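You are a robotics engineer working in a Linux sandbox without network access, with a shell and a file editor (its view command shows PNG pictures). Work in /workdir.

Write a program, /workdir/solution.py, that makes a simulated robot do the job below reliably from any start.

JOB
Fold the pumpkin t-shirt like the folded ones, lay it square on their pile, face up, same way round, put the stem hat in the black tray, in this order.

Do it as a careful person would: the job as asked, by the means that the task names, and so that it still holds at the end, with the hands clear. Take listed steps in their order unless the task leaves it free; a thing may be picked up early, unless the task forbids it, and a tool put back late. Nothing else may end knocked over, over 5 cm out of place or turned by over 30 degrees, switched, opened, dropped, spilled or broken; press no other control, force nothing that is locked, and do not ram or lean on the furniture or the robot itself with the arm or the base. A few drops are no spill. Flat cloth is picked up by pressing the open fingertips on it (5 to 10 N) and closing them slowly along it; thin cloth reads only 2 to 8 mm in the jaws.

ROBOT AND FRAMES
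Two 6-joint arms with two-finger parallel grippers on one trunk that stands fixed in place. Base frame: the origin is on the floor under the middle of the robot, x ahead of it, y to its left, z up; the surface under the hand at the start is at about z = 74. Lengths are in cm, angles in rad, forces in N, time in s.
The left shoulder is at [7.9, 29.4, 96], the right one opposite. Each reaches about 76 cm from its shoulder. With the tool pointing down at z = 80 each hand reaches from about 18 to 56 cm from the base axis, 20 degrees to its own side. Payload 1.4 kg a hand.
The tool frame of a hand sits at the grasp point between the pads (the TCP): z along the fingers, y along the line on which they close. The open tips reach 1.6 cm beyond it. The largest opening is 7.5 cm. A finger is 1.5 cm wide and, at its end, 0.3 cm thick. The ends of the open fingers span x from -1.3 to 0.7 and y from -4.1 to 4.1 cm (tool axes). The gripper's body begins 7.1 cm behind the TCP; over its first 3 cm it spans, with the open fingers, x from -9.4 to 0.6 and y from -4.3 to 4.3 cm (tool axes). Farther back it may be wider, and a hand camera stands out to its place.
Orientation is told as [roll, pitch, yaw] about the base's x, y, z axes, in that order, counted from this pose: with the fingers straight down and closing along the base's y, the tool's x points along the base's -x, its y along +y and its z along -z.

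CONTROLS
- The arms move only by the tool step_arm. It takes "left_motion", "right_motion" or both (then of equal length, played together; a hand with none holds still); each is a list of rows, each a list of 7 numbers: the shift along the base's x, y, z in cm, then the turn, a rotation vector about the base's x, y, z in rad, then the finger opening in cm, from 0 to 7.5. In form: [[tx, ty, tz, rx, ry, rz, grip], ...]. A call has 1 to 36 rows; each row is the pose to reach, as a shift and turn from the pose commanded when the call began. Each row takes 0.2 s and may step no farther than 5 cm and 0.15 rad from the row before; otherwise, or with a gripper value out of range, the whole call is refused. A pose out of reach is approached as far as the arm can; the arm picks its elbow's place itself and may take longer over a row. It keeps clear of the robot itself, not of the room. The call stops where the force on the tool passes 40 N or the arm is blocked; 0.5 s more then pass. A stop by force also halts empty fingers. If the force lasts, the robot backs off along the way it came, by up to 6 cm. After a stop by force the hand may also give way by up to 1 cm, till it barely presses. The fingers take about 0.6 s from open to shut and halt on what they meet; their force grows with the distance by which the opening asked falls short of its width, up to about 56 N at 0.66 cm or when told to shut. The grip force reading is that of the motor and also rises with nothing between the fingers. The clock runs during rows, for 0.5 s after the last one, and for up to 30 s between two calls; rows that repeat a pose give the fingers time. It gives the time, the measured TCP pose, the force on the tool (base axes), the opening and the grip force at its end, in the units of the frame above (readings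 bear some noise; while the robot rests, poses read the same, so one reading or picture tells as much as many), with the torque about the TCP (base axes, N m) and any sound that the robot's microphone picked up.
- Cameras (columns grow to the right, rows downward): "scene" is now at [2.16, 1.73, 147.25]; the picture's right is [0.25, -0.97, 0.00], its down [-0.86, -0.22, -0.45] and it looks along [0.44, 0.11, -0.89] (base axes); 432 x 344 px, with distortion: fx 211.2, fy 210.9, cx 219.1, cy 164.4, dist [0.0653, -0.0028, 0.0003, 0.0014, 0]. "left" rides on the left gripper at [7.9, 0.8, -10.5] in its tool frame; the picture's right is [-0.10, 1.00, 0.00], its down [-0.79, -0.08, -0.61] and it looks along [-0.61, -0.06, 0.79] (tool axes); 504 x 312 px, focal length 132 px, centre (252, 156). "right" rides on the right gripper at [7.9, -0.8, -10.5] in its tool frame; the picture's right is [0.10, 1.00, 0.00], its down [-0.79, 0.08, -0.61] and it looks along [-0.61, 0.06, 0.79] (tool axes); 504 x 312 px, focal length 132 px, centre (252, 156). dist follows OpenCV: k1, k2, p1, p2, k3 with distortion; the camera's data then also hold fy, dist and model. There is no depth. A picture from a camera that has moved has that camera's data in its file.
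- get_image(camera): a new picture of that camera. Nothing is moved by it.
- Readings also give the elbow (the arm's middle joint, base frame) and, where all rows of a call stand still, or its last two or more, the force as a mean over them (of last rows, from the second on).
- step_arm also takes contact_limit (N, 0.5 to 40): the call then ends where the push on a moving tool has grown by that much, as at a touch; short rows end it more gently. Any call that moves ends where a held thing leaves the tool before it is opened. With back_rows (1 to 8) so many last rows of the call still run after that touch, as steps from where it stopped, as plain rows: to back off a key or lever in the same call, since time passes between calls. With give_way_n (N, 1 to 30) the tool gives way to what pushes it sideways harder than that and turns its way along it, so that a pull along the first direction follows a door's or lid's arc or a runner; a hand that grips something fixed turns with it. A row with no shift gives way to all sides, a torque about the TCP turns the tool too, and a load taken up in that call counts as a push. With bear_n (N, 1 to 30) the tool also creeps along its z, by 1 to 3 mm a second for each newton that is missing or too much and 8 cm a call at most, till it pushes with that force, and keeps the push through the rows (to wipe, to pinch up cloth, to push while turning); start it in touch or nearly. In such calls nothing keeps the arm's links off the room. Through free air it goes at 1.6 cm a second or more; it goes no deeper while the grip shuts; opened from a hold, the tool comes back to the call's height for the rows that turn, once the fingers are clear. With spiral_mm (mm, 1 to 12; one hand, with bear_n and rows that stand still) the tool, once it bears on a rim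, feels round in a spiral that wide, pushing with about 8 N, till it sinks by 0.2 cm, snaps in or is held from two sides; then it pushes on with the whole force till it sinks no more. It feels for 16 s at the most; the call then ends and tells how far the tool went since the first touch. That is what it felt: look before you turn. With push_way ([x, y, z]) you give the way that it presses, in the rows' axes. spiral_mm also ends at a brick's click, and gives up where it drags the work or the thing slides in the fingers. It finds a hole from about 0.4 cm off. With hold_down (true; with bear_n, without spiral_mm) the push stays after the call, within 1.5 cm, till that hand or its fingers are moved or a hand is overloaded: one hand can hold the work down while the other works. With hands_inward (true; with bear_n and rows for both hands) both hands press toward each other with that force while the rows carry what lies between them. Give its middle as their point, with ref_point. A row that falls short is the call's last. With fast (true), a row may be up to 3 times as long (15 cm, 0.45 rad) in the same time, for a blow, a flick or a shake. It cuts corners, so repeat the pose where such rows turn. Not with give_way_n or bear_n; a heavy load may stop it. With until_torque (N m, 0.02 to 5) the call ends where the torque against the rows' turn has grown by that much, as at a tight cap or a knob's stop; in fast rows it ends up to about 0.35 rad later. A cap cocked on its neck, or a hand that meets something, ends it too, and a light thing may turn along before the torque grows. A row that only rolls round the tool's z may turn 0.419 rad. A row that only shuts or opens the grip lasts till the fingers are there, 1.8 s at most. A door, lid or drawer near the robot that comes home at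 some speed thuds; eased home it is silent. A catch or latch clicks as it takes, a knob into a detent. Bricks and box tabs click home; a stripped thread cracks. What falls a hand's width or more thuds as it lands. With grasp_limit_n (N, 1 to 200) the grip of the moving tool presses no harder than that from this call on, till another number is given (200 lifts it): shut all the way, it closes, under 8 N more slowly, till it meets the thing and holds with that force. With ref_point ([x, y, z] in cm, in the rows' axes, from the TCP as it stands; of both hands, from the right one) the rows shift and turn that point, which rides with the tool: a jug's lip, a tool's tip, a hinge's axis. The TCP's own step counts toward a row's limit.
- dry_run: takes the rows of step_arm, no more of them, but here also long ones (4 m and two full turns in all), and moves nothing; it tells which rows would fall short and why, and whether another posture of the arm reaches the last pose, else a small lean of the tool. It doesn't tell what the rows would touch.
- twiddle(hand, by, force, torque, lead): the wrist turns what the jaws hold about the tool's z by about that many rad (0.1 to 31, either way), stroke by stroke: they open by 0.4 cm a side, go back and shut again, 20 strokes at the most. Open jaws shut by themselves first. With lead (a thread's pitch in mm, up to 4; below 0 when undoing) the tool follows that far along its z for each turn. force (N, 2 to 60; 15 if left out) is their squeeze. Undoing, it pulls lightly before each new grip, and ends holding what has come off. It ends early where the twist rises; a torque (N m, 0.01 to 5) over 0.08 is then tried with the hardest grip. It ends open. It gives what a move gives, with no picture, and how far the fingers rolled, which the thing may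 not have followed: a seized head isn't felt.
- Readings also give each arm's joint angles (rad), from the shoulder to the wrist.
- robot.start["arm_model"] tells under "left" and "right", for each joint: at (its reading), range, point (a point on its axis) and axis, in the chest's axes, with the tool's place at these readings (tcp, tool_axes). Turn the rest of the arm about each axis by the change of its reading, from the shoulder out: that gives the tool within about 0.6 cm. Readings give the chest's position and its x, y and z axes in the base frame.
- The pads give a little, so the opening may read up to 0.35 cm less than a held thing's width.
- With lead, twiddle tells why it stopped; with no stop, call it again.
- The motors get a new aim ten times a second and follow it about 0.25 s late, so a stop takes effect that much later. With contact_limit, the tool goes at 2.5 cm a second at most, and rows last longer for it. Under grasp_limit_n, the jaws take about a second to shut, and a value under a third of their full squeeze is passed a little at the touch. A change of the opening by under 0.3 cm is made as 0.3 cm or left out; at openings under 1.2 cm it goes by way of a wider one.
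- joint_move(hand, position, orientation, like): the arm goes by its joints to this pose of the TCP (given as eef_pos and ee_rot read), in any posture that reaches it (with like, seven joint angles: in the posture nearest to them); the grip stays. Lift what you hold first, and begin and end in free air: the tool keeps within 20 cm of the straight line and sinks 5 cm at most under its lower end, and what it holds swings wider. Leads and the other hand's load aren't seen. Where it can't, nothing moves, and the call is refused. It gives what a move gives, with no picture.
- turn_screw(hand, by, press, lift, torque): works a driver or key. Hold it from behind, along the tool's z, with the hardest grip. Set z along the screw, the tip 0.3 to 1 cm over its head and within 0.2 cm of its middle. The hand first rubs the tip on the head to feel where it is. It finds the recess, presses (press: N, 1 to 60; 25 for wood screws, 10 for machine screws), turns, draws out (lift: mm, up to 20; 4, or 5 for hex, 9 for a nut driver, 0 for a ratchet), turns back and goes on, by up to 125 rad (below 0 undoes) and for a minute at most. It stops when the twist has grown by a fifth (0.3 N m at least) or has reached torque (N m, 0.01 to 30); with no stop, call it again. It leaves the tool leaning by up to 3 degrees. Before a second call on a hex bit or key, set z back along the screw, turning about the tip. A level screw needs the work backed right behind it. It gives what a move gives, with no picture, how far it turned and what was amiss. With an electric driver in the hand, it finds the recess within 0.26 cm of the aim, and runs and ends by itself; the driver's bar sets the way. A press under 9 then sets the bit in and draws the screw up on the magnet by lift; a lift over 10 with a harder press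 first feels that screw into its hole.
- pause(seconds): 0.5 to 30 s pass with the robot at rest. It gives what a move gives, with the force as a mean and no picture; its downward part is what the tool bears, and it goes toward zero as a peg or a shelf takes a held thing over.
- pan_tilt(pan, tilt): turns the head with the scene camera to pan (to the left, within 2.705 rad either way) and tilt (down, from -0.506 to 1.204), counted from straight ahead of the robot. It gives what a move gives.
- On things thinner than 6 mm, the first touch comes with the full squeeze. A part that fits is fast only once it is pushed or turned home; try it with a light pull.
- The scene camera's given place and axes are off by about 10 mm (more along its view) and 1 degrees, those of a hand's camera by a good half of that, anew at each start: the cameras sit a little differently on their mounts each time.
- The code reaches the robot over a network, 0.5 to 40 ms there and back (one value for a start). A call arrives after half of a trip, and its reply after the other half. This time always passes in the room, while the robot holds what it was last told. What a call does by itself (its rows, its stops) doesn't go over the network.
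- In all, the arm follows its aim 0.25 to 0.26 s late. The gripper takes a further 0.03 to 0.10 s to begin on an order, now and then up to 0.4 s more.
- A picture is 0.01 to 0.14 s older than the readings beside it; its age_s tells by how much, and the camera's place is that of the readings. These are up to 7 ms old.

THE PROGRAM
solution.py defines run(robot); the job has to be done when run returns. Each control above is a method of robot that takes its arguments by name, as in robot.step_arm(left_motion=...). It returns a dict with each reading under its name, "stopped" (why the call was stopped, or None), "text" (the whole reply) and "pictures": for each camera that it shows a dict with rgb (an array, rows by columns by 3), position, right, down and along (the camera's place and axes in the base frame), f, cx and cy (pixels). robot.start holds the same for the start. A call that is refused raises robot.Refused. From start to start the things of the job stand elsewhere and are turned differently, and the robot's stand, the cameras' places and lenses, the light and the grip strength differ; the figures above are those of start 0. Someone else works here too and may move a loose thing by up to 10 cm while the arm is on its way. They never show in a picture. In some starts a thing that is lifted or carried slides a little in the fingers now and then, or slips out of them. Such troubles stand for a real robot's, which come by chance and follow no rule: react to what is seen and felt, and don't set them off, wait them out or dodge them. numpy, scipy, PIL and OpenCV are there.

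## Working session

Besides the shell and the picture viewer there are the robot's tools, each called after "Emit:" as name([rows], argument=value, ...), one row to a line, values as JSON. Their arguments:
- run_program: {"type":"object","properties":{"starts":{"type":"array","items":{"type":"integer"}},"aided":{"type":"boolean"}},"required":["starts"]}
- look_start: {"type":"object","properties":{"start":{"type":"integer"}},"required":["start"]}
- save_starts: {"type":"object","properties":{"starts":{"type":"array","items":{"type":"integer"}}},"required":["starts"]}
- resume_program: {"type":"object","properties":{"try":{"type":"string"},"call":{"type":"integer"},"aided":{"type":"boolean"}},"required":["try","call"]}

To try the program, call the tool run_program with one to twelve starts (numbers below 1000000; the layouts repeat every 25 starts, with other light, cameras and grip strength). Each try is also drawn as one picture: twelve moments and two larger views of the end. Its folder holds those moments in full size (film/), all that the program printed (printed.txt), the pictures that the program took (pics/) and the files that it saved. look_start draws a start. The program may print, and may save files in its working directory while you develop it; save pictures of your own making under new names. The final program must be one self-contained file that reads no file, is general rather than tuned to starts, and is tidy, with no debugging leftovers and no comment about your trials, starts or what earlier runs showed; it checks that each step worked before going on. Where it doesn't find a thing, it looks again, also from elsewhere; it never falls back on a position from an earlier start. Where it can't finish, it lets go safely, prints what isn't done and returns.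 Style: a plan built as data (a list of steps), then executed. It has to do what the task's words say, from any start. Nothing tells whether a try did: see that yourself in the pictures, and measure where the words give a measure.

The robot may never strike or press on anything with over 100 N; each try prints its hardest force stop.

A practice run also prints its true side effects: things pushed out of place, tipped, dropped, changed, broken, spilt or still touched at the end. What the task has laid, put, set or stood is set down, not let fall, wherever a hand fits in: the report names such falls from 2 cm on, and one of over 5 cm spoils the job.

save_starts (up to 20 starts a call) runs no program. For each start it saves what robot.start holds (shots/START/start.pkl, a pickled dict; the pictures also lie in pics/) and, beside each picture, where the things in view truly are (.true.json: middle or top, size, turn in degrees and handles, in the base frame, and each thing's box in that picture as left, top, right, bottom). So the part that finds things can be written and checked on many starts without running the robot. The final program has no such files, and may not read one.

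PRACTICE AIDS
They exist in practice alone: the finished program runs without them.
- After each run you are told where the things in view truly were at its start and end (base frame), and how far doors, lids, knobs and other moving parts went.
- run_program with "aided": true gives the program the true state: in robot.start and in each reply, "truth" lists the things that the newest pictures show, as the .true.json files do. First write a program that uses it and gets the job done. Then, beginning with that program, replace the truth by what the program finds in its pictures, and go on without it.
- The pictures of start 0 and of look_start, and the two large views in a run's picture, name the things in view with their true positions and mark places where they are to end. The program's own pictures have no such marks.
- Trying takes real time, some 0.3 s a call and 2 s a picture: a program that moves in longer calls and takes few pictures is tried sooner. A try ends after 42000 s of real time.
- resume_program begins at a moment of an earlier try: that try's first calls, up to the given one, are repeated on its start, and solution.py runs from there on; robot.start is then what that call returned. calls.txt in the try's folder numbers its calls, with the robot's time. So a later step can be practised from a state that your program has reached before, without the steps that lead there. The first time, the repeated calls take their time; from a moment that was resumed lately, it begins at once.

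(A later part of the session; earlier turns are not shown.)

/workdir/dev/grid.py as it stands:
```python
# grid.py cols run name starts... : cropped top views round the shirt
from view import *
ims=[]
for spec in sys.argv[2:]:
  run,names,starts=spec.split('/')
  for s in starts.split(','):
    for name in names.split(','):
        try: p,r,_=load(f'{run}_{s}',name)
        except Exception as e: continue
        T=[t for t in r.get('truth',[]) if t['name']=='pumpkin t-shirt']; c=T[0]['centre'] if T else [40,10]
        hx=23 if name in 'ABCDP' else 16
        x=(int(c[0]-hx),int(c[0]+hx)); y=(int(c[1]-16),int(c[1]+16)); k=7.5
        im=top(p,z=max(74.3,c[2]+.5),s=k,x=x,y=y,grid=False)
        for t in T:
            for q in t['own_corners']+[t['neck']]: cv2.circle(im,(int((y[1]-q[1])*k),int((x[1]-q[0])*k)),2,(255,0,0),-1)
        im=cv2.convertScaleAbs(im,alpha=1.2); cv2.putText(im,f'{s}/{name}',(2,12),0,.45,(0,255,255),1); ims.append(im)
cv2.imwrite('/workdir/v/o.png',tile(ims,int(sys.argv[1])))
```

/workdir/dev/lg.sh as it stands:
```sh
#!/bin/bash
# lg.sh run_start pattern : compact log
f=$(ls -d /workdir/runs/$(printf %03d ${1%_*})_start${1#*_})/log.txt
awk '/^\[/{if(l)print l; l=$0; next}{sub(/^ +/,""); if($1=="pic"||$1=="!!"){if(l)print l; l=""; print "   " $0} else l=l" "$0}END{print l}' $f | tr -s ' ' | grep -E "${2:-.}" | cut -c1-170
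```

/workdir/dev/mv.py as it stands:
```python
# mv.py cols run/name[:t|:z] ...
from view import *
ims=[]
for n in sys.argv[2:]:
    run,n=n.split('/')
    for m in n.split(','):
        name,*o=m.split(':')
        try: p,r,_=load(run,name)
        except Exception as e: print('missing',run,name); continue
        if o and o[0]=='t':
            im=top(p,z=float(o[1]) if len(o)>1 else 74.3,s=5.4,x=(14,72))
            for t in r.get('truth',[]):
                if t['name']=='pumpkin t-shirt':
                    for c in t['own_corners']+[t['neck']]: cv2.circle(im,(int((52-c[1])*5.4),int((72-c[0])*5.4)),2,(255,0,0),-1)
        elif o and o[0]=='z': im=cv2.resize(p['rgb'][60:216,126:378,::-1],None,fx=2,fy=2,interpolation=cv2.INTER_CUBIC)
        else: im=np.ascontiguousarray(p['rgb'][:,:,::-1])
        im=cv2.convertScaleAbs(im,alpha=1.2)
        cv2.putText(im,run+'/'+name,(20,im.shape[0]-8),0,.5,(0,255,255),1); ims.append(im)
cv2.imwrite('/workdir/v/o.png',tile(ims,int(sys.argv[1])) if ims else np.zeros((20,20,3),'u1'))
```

View /workdir/v/o.png

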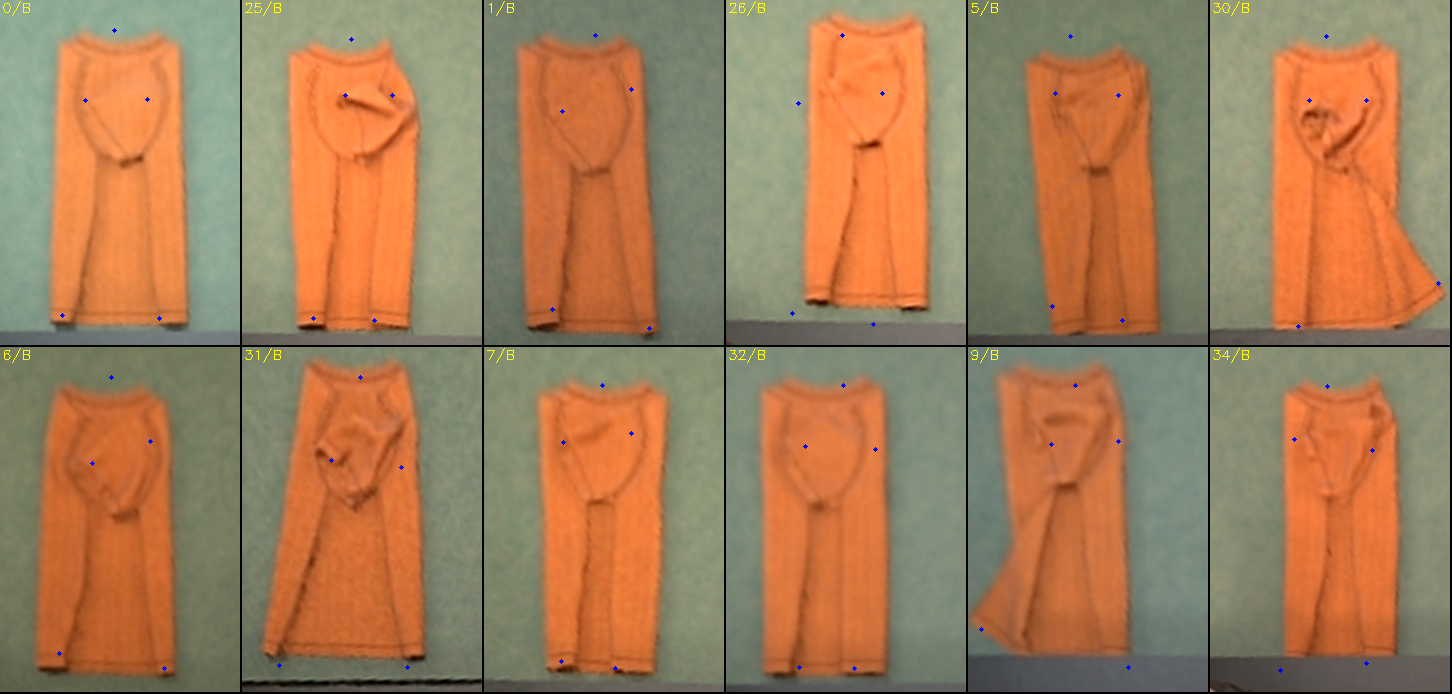

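```bash
cd /workdir/dev; python3 grid.py 6 15/X,T,Y/0,25,1,5,30,6,31,7,32,9,34
```

```text
(no output)
```

View /workdir/v/o.png

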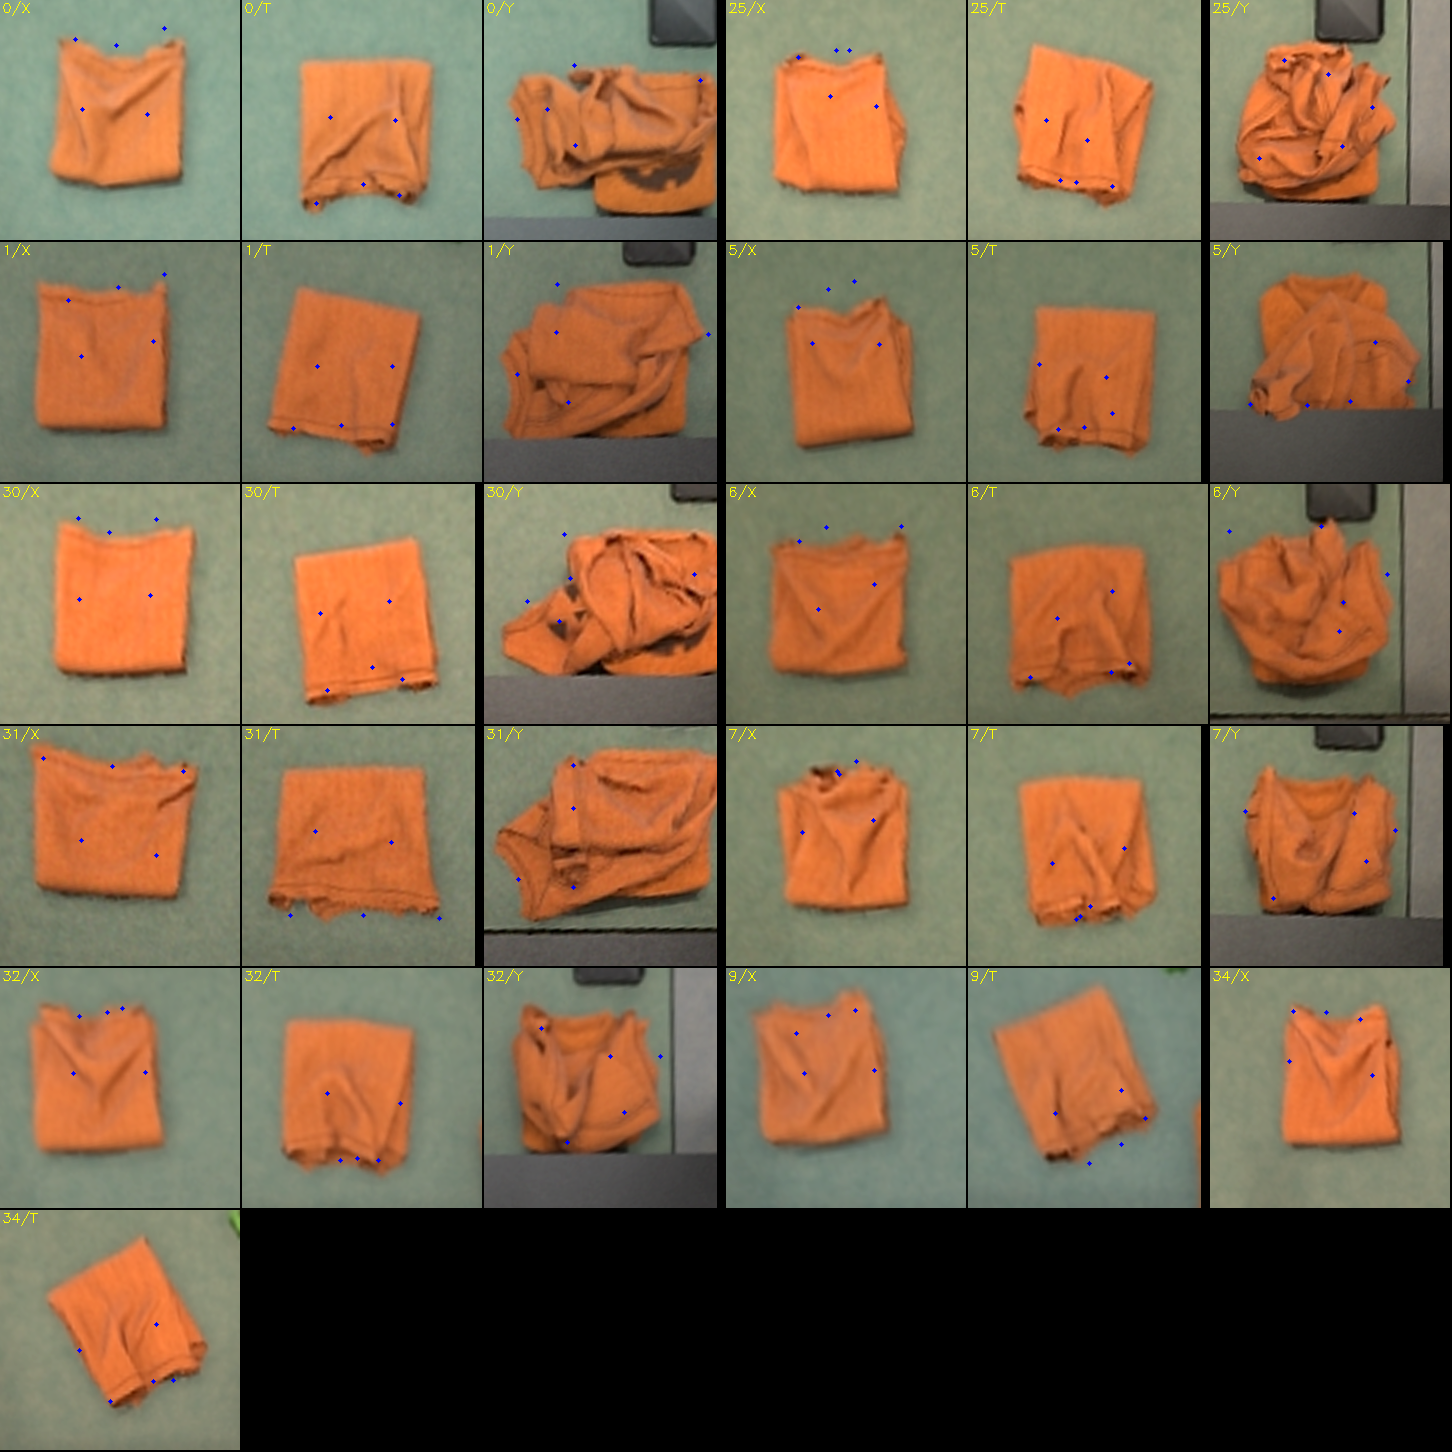

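```bash
cd /workdir/dev; python3 mv.py 3 15_30/yl0:z,yl1:z,y2,yr0:z,yr1:z,y4 15_32/yl0:z,yl1:z,y2,yr0:z,yr1:z,y4; ./lg.sh 15_30 . | tail -45 | cut -c1-200
```

```text
[119.1] up l [36.28 10.78 80.38] [ -0.5 0.8 -110.5] F [-0.2, -0.1, -2.4] o 7.44 0.1 cmd [37. 10.3 82.76]
[122.0] back l [36.46 10.36 83.58] [ 0.2 0.2 -14. ] F [-0.5, 0.6, -0.5] o 7.44 0.0 cmd [37. 10.3 85.76]
[124.0] aside l [35.52 41.92 86.28] [-7.8 -7.9 20.5] F [-2.2, -0.5, 0.5] o 3.01 0.2 cmd [36. 42. 88.]
[125.3] park l [23.55 49.92 95.74] [ -0.2 -16.8 44.8] F [-0.3, -0.5, -0.9] o 4.03 0.1 cmd [24. 50. 98.] r [ 23.84 -45. 98. ] [ -2.7 -15.6 -29.2] F [0.2, 0.2, -1.3] o 3.98
 pic T [[27.5, 15.6, 74.2], [29.0, 5.6, 74.7], [37.8, 16.5, 74.5], [39.4, 7.3, 75.4]] [30.6, 9.6, 74.2] top 77.7 0.28
 !! rect [36.9 10.8] -172.48894049983093 [19.9 17.8] fill 1.0
[129.6] near l [30.23 22.91 82.68] [ -0.3 -24.5 -81.9] F [0.0, 0.6, -0.6] o 5.52 0.0 cmd [31.2 22.74 84.7 ] r [34.42 -1.39 84.92] [ -0.7 -25. 97.3] F [-0.9, -0.8, 0.5] o 
[130.9] over l [28.72 17.46 76.63] [ 0.5 -25.3 -82.7] F [-0.3, 0.5, 0.9] o 5.52 0.1 cmd [28.88 17.39 78.2 ] r [30.84 3.66 78.73] [ -0.5 -25.7 98. ] F [0.4, 0.1, 1.0] o 5.
 pic ylh [[27.5, 15.6, 74.2], [29.0, 5.6, 74.7], [37.8, 16.5, 74.5], [39.4, 7.3, 75.4]] [30.6, 9.6, 74.2] top 77.7 0.28
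 !! aim left [-0.4 0.1 0. ] 0.92
 pic yrh [[27.5, 15.6, 74.2], [29.0, 5.6, 74.7], [37.8, 16.5, 74.5], [39.4, 7.3, 75.4]] [30.6, 9.6, 74.2] top 77.7 0.28
 !! aim right [-0.3 -0.1 0. ] 0.96
[131.9] align l [28.63 17.28 74.88] [ 0.8 -25.6 -83.1] F [0.7, -0.1, 2.5] o 4.91 0.1 cmd [28.65 17.42 76.3 ] r [30.42 3.78 76.82] [ -0.2 -25.7 98. ] F [1.3, -1.3, 1.6] o 
[133.8] press l [28.72 17.25 74.7 ] [ 1. -25.7 -83.2] F [-1.4, 0.6, 6.7] o 4.91 0.1 cmd [28.65 17.42 74.02] r [30.65 4.15 75.07] [ -0.9 -26.2 98.3] F [0.4, 0.2, 1.6] o 4.
 pic yl0 [[27.5, 15.6, 74.2], [29.0, 5.7, 74.5], [37.8, 16.5, 74.5], [39.4, 7.3, 75.4]] [30.6, 9.6, 74.2] top 77.7 0.28
 !! touch left [-0.3 0.3 0. ] 0.92 e -0.08 side 0.45
 pic yr0 [[27.5, 15.6, 74.2], [29.0, 5.7, 74.5], [37.8, 16.5, 74.5], [39.4, 7.3, 75.4]] [30.6, 9.6, 74.2] top 77.7 0.28
 !! touch right [ 0. -0.8 0. ] 0.95 e -0.13 side 1.2
[135.1] align r [30.53 2.61 77.34] [ -0.7 -25.7 97.9] F [0.3, 0.1, 0.7] o 4.88 0.1 cmd [30.26 2.54 76.3 ]
[137.1] press r [30.49 2.51 75.1 ] [ -0.4 -25.4 97.7] F [0.0, 0.3, 0.9] o 4.88 0.0 cmd [30.26 2.54 73.87]
 pic yr0 [[27.5, 15.6, 74.2], [28.9, 5.6, 74.4], [37.8, 16.5, 74.5], [39.4, 7.3, 75.4]] [30.6, 9.6, 74.2] top 77.6 0.28
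 !! touch right [ 0. -1.6 0. ] 0.97 e 0.14 side 0.38
[138.8] pinch l [30.5 17.26 74.61] [ -0.4 -26.3 -82.6] F [-1.6, 0.9, 7.4] o 0.33 57.8 cmd [31.22 17.76 73.86] r [32.84 2.94 74.38] [ -0.4 -25.6 97.9] F [-2.2, -0.5, 3.9] 
[139.7] ease l [30.57 17.7 75.9 ] [ -0.8 -25.3 -82.4] F [-0.3, -0.5, -0.9] o 0.33 58.0 cmd [31.52 17.8 76.11] r [32.48 2.29 75.43] [ 1.5 -24.1 97.1] F [-1.3, 0.2, -0.8] o
 pic yl1 [[27.8, 15.4, 75.6], [29.8, 6.1, 74.4], [37.6, 16.5, 74.5], [40.0, 7.6, 75.4]] [31.1, 9.3, 74.2] top 77.8 0.27
 pic yr1 [[27.8, 15.4, 75.6], [29.8, 6.1, 74.4], [37.6, 16.5, 74.5], [40.0, 7.6, 75.4]] [31.1, 9.3, 74.2] top 77.8 0.27
[142.6] lift l [37.42 19.17 98.12] [ 9.7 -25.1 -84.5] F [-0.5, -0.4, -2.3] o 0.33 57.8 cmd [38.13 19.19 98.5 ] r [40.22 3.83 98.03] [ -9.7 -24.5 99.5] F [-1.1, -0.5, -1.8
 pic y2 [[34.3, 18.9, 99.7], [36.5, 5.3, 93.6], [37.2, 16.6, 74.8], [38.8, 7.3, 75.4]] [30.9, 9.3, 74.2] top 99.9 0.19
[146.9] carry l [19.99 -7.41 98.59] [ 4.2 -25.6 -89.8] F [-0.4, 1.0, -0.8] o 0.33 58.6 cmd [19.99 -7.41 98.59] r [ 20.97 -22.61 99.01] [-51.8 -33. 118.4] F [1.1, 0.8, 0.3
 !! right hand out of reach, approached as far as the arm can: row 18 (row 18: joint 6 at its end (1 is at the shoulder); short by 0.2 cm and 0.087 rad)
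 pic y3 [[17.0, -6.8, 99.6], [17.7, -20.4, 95.2], [23.7, -2.0, 76.0], [29.3, -3.6, 76.4]] [26.5, 1.8, 74.2] top 100.6 0.26
 pic y4 [[17.1, -6.8, 99.6], [17.7, -20.4, 95.2], [23.7, -2.0, 76.0], [29.3, -3.6, 76.4]] [26.5, 1.8, 74.2] top 100.6 0.26
[151.4] lay l [34.15 -6.92 80.41] [ -8.7 -23.9 -87.2] F [-0.3, 1.3, -0.3] o 0.33 57.9 cmd [34.47 -7.12 80. ] r [ 34.31 -22.04 80. ] [ 8.9 -25.1 89. ] F [-1.8, 0.4, -0.4] 
 pic y5 [[33.0, -6.2, 83.2], [29.9, -20.5, 81.2], [23.7, -2.0, 74.6], [29.4, -3.5, 75.8]] [26.4, 2.1, 74.2] top 84.0 0.3
[153.4] open l [36.59 -5.24 84.74] [ -9.6 -23.3 -86.9] F [1.0, -1.1, -0.5] o 2.51 0.1 cmd [36.98 -5.39 85.59] r [ 36.8 -23.45 85.16] [ 9.8 -25.4 88.6] F [-0.8, 0.0, -0.3]
 pic yl3 [[35.3, -2.7, 79.3], [30.0, -20.1, 80.9], [23.7, -2.0, 74.6], [29.4, -3.5, 75.8]] [26.3, 2.2, 74.2] top 82.6 0.32
 pic yr3 [[35.3, -2.7, 79.3], [30.0, -20.1, 80.9], [23.7, -2.0, 74.6], [29.4, -3.5, 75.8]] [26.3, 2.2, 74.2] top 82.6 0.32
[154.3] apart l [33.61 0.52 87.35] [ -9.6 -23.4 -86.9] F [2.5, -1.8, -0.6] o 2.51 0.0 cmd [33.87 0.55 87.59] r [ 34.43 -29.59 87.68] [ 8.7 -25.6 89. ] F [0.8, 0.4, -0.9] 
[158.2] aside l [35.87 41.99 88.08] [-8.9 -7.4 19.9] F [-1.2, -0.5, 1.4] o 3.1 0.2 cmd [36. 42. 88.]
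[161.3] survey r [ 33.46 -14.75 91.88] [ 0.3 -0.7 0.2] F [-0.1, -0.2, 0.0] o 6.97 0.1 cmd [ 33.6 -14.7 92. ]
 pic ys [[35.3, -2.7, 79.4], [30.0, -20.1, 80.9], [23.7, -2.0, 74.6], [29.4, -3.5, 75.8]] [26.3, 2.2, 74.2] top 82.6 0.32
[163.0] aside r [ 29.79 -21.85 87.86] [ 14.1 -13.8 43.1] F [0.7, 0.5, 0.2] o 3.01 0.0 cmd [ 30. -22. 88.]
[163.7] aside l [35.88 42.01 88.08] [-8.9 -7.4 20. ] F [-0.6, -0.5, -0.1] o 3.1 0.0 cmd [36. 42. 88.]
[166.3] park l [23.8 49.69 97.51] [ -1.2 -15.5 44.9] F [-0.6, -1.1, -0.6] o 4.0 0.0 cmd [24. 50. 98.] r [ 23.97 -44.72 97.66] [ -2.7 -16.3 -28.9] F [-1.2, 0.4, -0.7] o 3.
 pic Y [[35.3, -2.7, 79.4], [30.0, -20.1, 80.9], [23.7, -2.0, 74.6], [29.4, -3.5, 75.8]] [26.3, 2.2, 74.2] top 82.6 0.32
```

View /workdir/v/o.png

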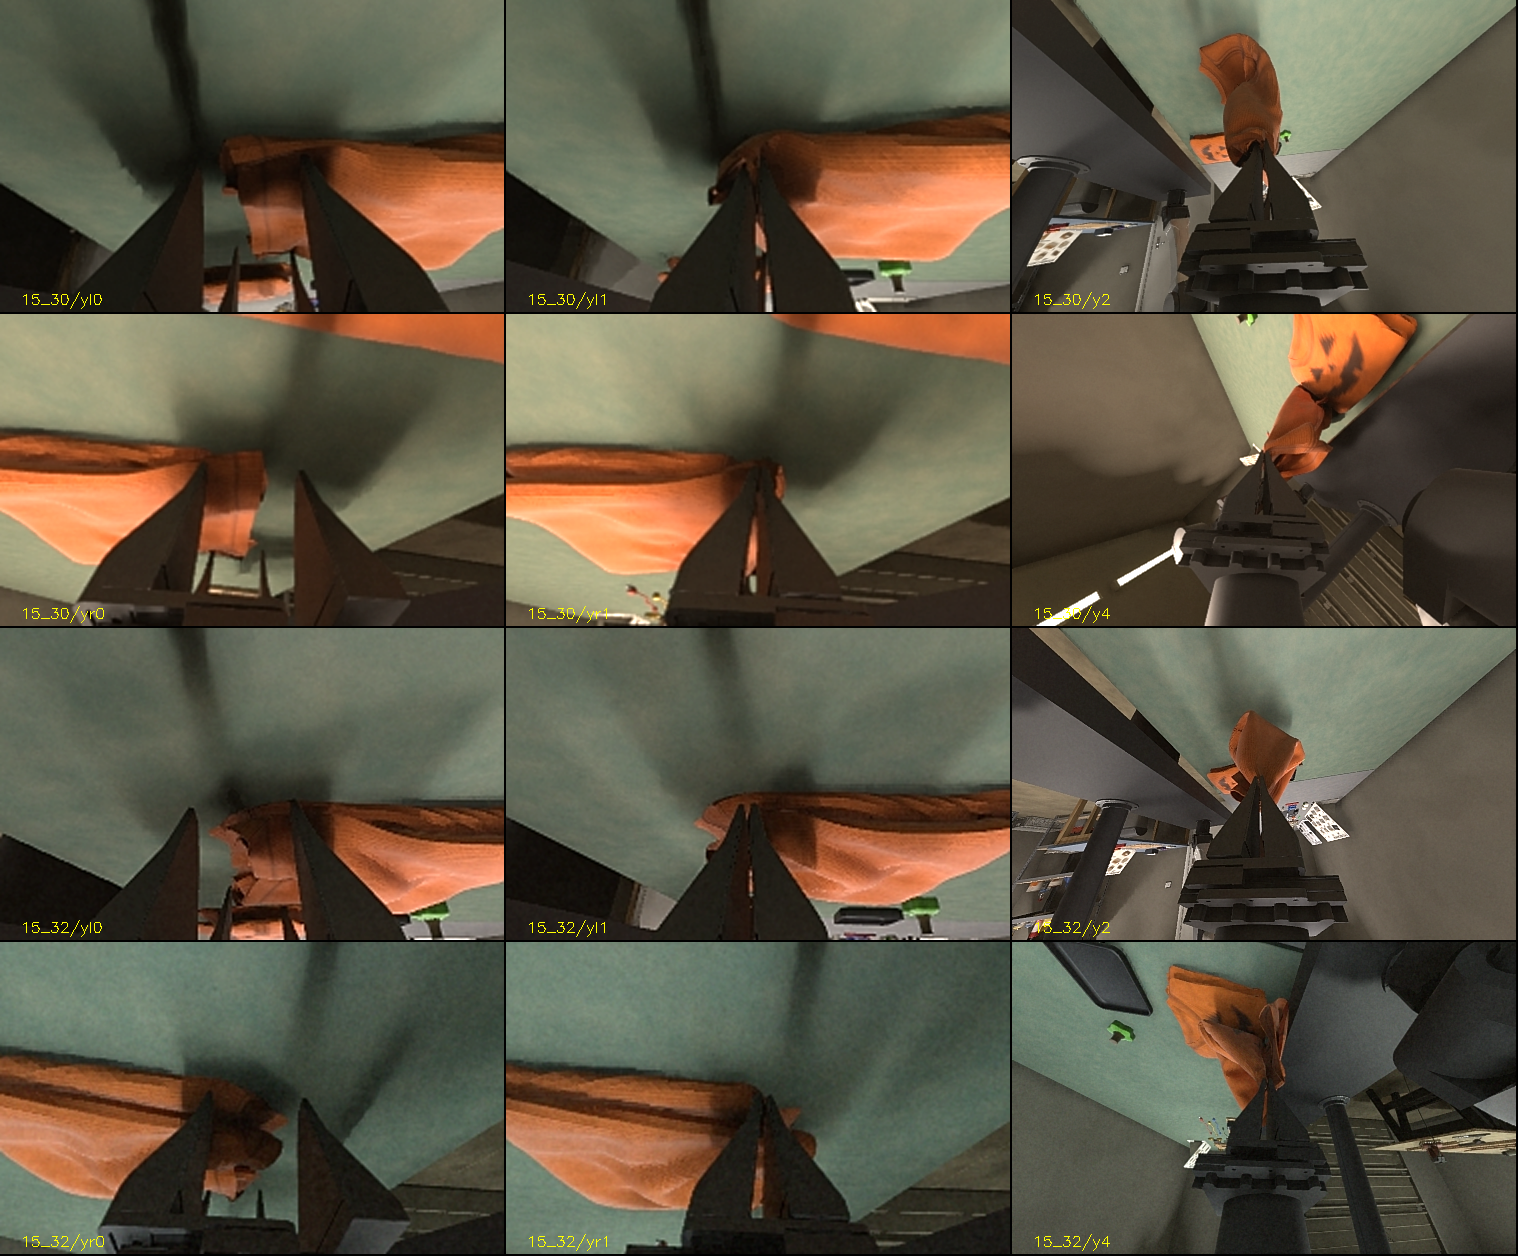

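```bash
cd /workdir/dev; for s in 32 7 6 25 5; do echo == $s; ./lg.sh 15_$s 'pic (T|U|yl1|y2|y3|y5|Y) |ease|carry|lay|out of' | tail -10 | cut -c1-220; done; python3 mv.py 3 15_32/y2,y3,y5 15_7/y2,y3,y5 15_25/y2,y3,y5
```

```text
== 32
[71.8] ease l [25.69 30.94 75.75] [ -1. -25.1 -90. ] F [-0.4, -0.5, -0.4] o 0.17 58.1 cmd [26. 30.87 75.79] r [24.72 17.1 75.86] [ 1. -24.2 89.1] F [-0.7, 0.4, -1.3] o 0.
 pic T [[29.4, 17.9, 74.5], [29.3, 12.8, 75.9], [38.2, 19.6, 75.1], [36.9, 9.9, 75.4]] [29.6, 15.6, 74.2] top 77.8 0.26
[122.3] ease l [33.04 22.76 75.67] [ -1. -25.4 -92.5] F [0.4, 0.1, -1.0] o 0.3 18.7 cmd [33.75 22.78 75.87] r [30.96 9.55 75.94] [ 1.1 -24.2 86.6] F [-0.2, -0.1, -1.1] o 
 pic yl1 [[29.4, 19.2, 75.7], [29.2, 12.2, 75.7], [37.9, 19.4, 75.1], [37.0, 9.6, 75.4]] [29.9, 14.4, 74.2] top 77.9 0.25
 pic y2 [[35.2, 19.9, 97.2], [34.7, 8.5, 91.3], [34.6, 12.1, 85.8], [42.0, 9.8, 90.8]] [37.5, 6.1, 91.9] top 100.0 0.17
[129.1] carry l [18.97 -5.82 96.56] [ 0.5 -25.2 -87.3] F [1.2, -0.5, 1.0] o 0.3 18.7 cmd [18.89 -5.83 96. ] r [ 19.48 -18.47 96.08] [ -0.5 -25.4 93.2] F [0.8, 0.2, 0.2] o
 pic y3 [[16.3, -6.0, 94.9], [16.2, -12.5, 84.0], [16.8, -15.5, 84.1], [23.4, -15.8, 89.7]] [18.8, -20.8, 91.1] top 97.8 0.16
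[132.7] lay l [34.62 -4.67 80.48] [ -8.4 -24.6 -85.1] F [-1.7, 1.6, 0.3] o 0.3 18.8 cmd [34.86 -5. 80. ] r [ 34.9 -17.73 80.09] [ 9.5 -24.3 90.7] F [-1.6, 0.0, 1.1] o 0.3
 pic y5 [[33.7, -4.3, 81.9], [19.3, -9.5, 83.2], [23.5, -15.5, 82.0], [30.7, -13.9, 80.0]] [30.9, -20.1, 80.3] top 85.0 0.22
 pic Y [[33.9, -4.7, 82.0], [18.7, -8.1, 81.8], [22.8, -15.7, 81.6], [30.2, -13.9, 80.6]] [30.2, -20.5, 80.5] top 84.4 0.23
== 7
 pic T [[30.2, 15.5, 75.3], [30.6, 15.0, 74.9], [37.7, 18.7, 74.7], [39.6, 9.1, 75.3]] [32.0, 13.7, 74.2] top 78.5 0.27
[132.4] ease l [33.28 20.39 76.36] [ -1.8 -25.3 -84.2] F [-0.9, 0.6, -1.2] o 0.23 57.8 cmd [33.99 20.3 76.49] r [34.21 6.45 75.72] [ 1.7 -23.8 93.5] F [0.1, 0.2, -0.9] o 
 pic yl1 [[29.9, 16.0, 75.5], [30.4, 15.0, 74.9], [37.5, 18.5, 74.7], [39.4, 9.0, 75.2]] [31.8, 13.6, 74.2] top 78.7 0.26
[142.3] ease r [34.65 7.11 76.09] [ 1. -24.3 93.9] F [-1.1, 0.6, -0.4] o 0.26 15.5 cmd [34.95 7.19 76.8 ]
 pic y2 [[36.4, 22.3, 93.0], [34.3, 18.7, 82.3], [37.7, 9.4, 85.4], [43.7, 11.0, 90.9]] [40.3, 4.8, 88.2] top 99.8 0.17
[148.9] carry l [19.15 -5.4 96.15] [ 0.5 -25. -86.8] F [0.6, -1.6, 1.2] o 0.23 57.9 cmd [18.88 -5.8 96. ] r [ 19.92 -17.75 96.35] [ -0.8 -25.1 92.8] F [0.8, -0.1, 0.5] o 
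 pic y3 [[16.9, -3.1, 90.6], [16.3, -6.4, 79.9], [16.8, -17.3, 84.8], [22.3, -15.1, 90.3]] [19.0, -21.8, 87.8] top 97.4 0.16
[152.5] lay l [34.72 -4.66 80.42] [ -8.2 -24.5 -84.8] F [0.0, 0.1, -0.4] o 0.23 57.4 cmd [34.86 -4.96 80. ] r [ 35.08 -17.3 80.38] [ 8.5 -24.3 90.4] F [-2.0, -0.9, 1.2] o
 pic y5 [[30.7, -1.9, 81.2], [19.2, -5.5, 79.3], [24.6, -17.5, 81.8], [30.9, -16.0, 80.1]] [28.5, -21.4, 80.2] top 84.1 0.24
 pic Y [[30.6, -1.7, 81.1], [19.0, -5.4, 78.7], [23.9, -17.9, 81.4], [30.4, -16.3, 80.7]] [28.1, -21.7, 80.1] top 83.8 0.25
== 6
[63.0] ease l [25.45 27.61 75.94] [ -1.4 -25.1 -90.2] F [-0.2, -0.5, -0.8] o 0.24 49.8 cmd [26.34 27.61 75.81] r [24.23 10.95 75.92] [ 0.6 -24.2 88.6] F [0.2, -0.3, -1.4]
 pic T [[27.2, 19.7, 74.8], [29.1, 6.5, 76.3], [35.1, 16.1, 75.2], [38.7, 8.7, 75.6]] [27.9, 8.9, 74.2] top 78.2 0.3
[116.5] ease l [30.8 20.43 75.76] [ -1.7 -25.8 -86.5] F [0.9, -0.2, -0.5] o 0.24 49.8 cmd [31.78 20.61 75.9 ] r [30.72 4.03 75.68] [ 0.8 -24.1 91.9] F [-0.4, 0.2, -0.9] o
 pic yl1 [[29.0, 21.0, 76.0], [30.3, 5.3, 76.2], [34.7, 15.6, 75.2], [38.5, 8.3, 75.4]] [28.5, 7.5, 74.5] top 78.2 0.28
 pic y2 [[34.7, 20.6, 98.0], [36.9, 6.1, 97.5], [32.9, 9.3, 85.6], [39.9, 7.9, 87.7]] [35.7, 3.1, 92.8] top 99.9 0.18
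[123.5] carry l [23.59 -8.54 96.03] [ -0.1 -24.6 -87.6] F [1.4, -1.3, 0.5] o 0.24 50.3 cmd [23.83 -8.61 96. ] r [ 24.28 -24.11 95.87] [ -7.9 -26.7 94.7] F [-0.9, 0.3, -0.
 pic y3 [[22.5, -6.3, 95.4], [22.9, -21.5, 96.4], [19.3, -18.5, 84.3], [26.1, -20.1, 86.3]] [22.1, -24.6, 91.7] top 98.0 0.18
[127.0] lay l [39.56 -7.95 80.55] [ -8.2 -25. -86.1] F [-2.5, 2.0, 0.0] o 0.24 50.0 cmd [39.82 -8.05 80. ] r [ 40.13 -23.43 80.19] [ 8.2 -24.6 89.8] F [-0.5, 0.3, -0.1] o
 pic y5 [[38.5, -5.8, 80.7], [39.4, -22.1, 81.8], [29.4, -18.1, 83.2], [32.5, -18.9, 78.8]] [36.7, -24.7, 81.2] top 84.0 0.26
 pic Y [[41.7, -3.6, 74.9], [42.3, -15.8, 80.0], [28.3, -18.3, 82.5], [32.2, -18.8, 78.8]] [35.9, -24.6, 82.1] top 83.3 0.32
== 25
 pic U [[28.6, 10.7, 74.7], [29.2, 3.7, 75.6], [36.0, 14.0, 74.6], [34.5, 8.1, 75.3]] [28.7, 8.6, 74.2] top 77.8 0.27
[130.9] ease l [31.28 14.05 76.18] [ -1.4 -24.9 -90.6] F [0.9, 0.4, -1.5] o 0.32 56.3 cmd [31.93 13.94 76.41] r [30.51 0.98 75.28] [ 1.4 -24.5 88.2] F [-0.3, 0.0, -0.4] o
 pic yl1 [[28.5, 11.7, 75.7], [29.5, 3.5, 76.3], [35.8, 13.7, 74.6], [34.3, 7.7, 75.3]] [28.9, 7.8, 74.4] top 78.1 0.26
 pic y2 [[36.0, 15.3, 99.0], [36.0, 6.5, 97.6], [32.9, 7.8, 85.8], [28.9, 13.7, 74.1]] [34.1, 2.1, 90.5] top 99.6 0.19
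[138.6] carry l [ 21.35 -10.62 98.75] [ 3.5 -25.2 -89.6] F [0.4, 0.6, 0.1] o 0.32 55.8 cmd [ 21.35 -10.62 98.75] r [ 21.57 -22.73 98.42] [-56.4 -32.7 119.2] F [-0.3, 1.0,
 !! right hand out of reach, approached as far as the arm can: row 19 (row 19: joint 6 at its end (1 is at the shoulder); short by 0.4 cm and 0.122 rad)
 pic y3 [[19.6, -10.3, 98.6], [19.6, -19.5, 98.9], [18.8, -16.8, 87.2], [22.9, -6.4, 74.7]] [18.8, -21.3, 91.6] top 100.4 0.15
[143.2] lay l [ 35.37 -10.55 80.42] [ -7.6 -24.9 -87.4] F [-1.4, 1.6, 0.2] o 0.32 55.9 cmd [ 35.39 -10.45 80. ] r [ 35.33 -22.35 80.23] [ 7.9 -25.6 89.9] F [-0.9, -0.9, 0
 pic y5 [[35.2, -9.7, 81.0], [34.2, -16.0, 80.1], [25.3, -17.9, 84.5], [22.8, -6.6, 74.7]] [30.5, -21.6, 83.8] top 85.2 0.25
 pic Y [[35.9, -9.9, 82.2], [34.1, -15.8, 80.0], [24.5, -17.7, 84.3], [22.9, -6.6, 74.6]] [29.6, -21.6, 84.1] top 84.7 0.28
== 5
[131.9] carry l [20.67 -7.01 98.72] [ 4.4 -25.1 -90.2] F [0.6, 0.8, 0.1] o 0.13 3.5 cmd [20.67 -7.01 98.72] r [ 20.8 -22.94 99.51] [-52.3 -32.8 116.5] F [1.0, 0.0, -0.2] 
 !! right hand out of reach, approached as far as the arm can: row 18 (row 18: joint 6 at its end (1 is at the shoulder); short by 0.4 cm and 0.157 rad)
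 pic y3 [[18.4, -7.3, 94.1], [16.2, -13.7, 83.4], [16.6, -17.3, 85.4], [23.1, -15.5, 89.6]] [19.0, -24.0, 93.4] top 100.0 0.19
[132.8] lay STOP:stopped in row 2 (right hand): the held thing left the tool; the commanded pose is now the l [20.67 -7.01 98.71] [ 4.4 -25.1 -90.2] F [0.0, 0.1, -0.2] o 
 !! right hand out of reach, approached as far as the arm can: row 1 (row 1: joint 6 at its end (1 is at the shoulder); short by 0.3 cm and 0.105 rad)
 pic y5 [[18.2, -7.7, 94.2], [16.1, -12.9, 80.7], [16.8, -18.8, 79.2], [24.6, -21.7, 81.4]] [19.4, -26.4, 77.2] top 99.4 0.23
 !! right hand out of reach, approached as far as the arm can: row 1 (row 1: joint 6 at its end (1 is at the shoulder); short by 0.2 cm and 0.087 rad)
 !! right hand out of reach, approached as far as the arm can: row 1 (row 1: joint 6 at its end (1 is at the shoulder); short by 0.4 cm and 0.122 rad)
 !! right hand out of reach, approached as far as the arm can: row 1 (row 1: joint 6 at its end (1 is at the shoulder); short by 0.2 cm and 0.122 rad)
 pic Y [[16.3, -5.4, 86.7], [16.2, -13.0, 80.5], [16.8, -18.7, 79.3], [24.6, -22.0, 81.2]] [19.4, -26.4, 77.2] top 87.9 0.27
```

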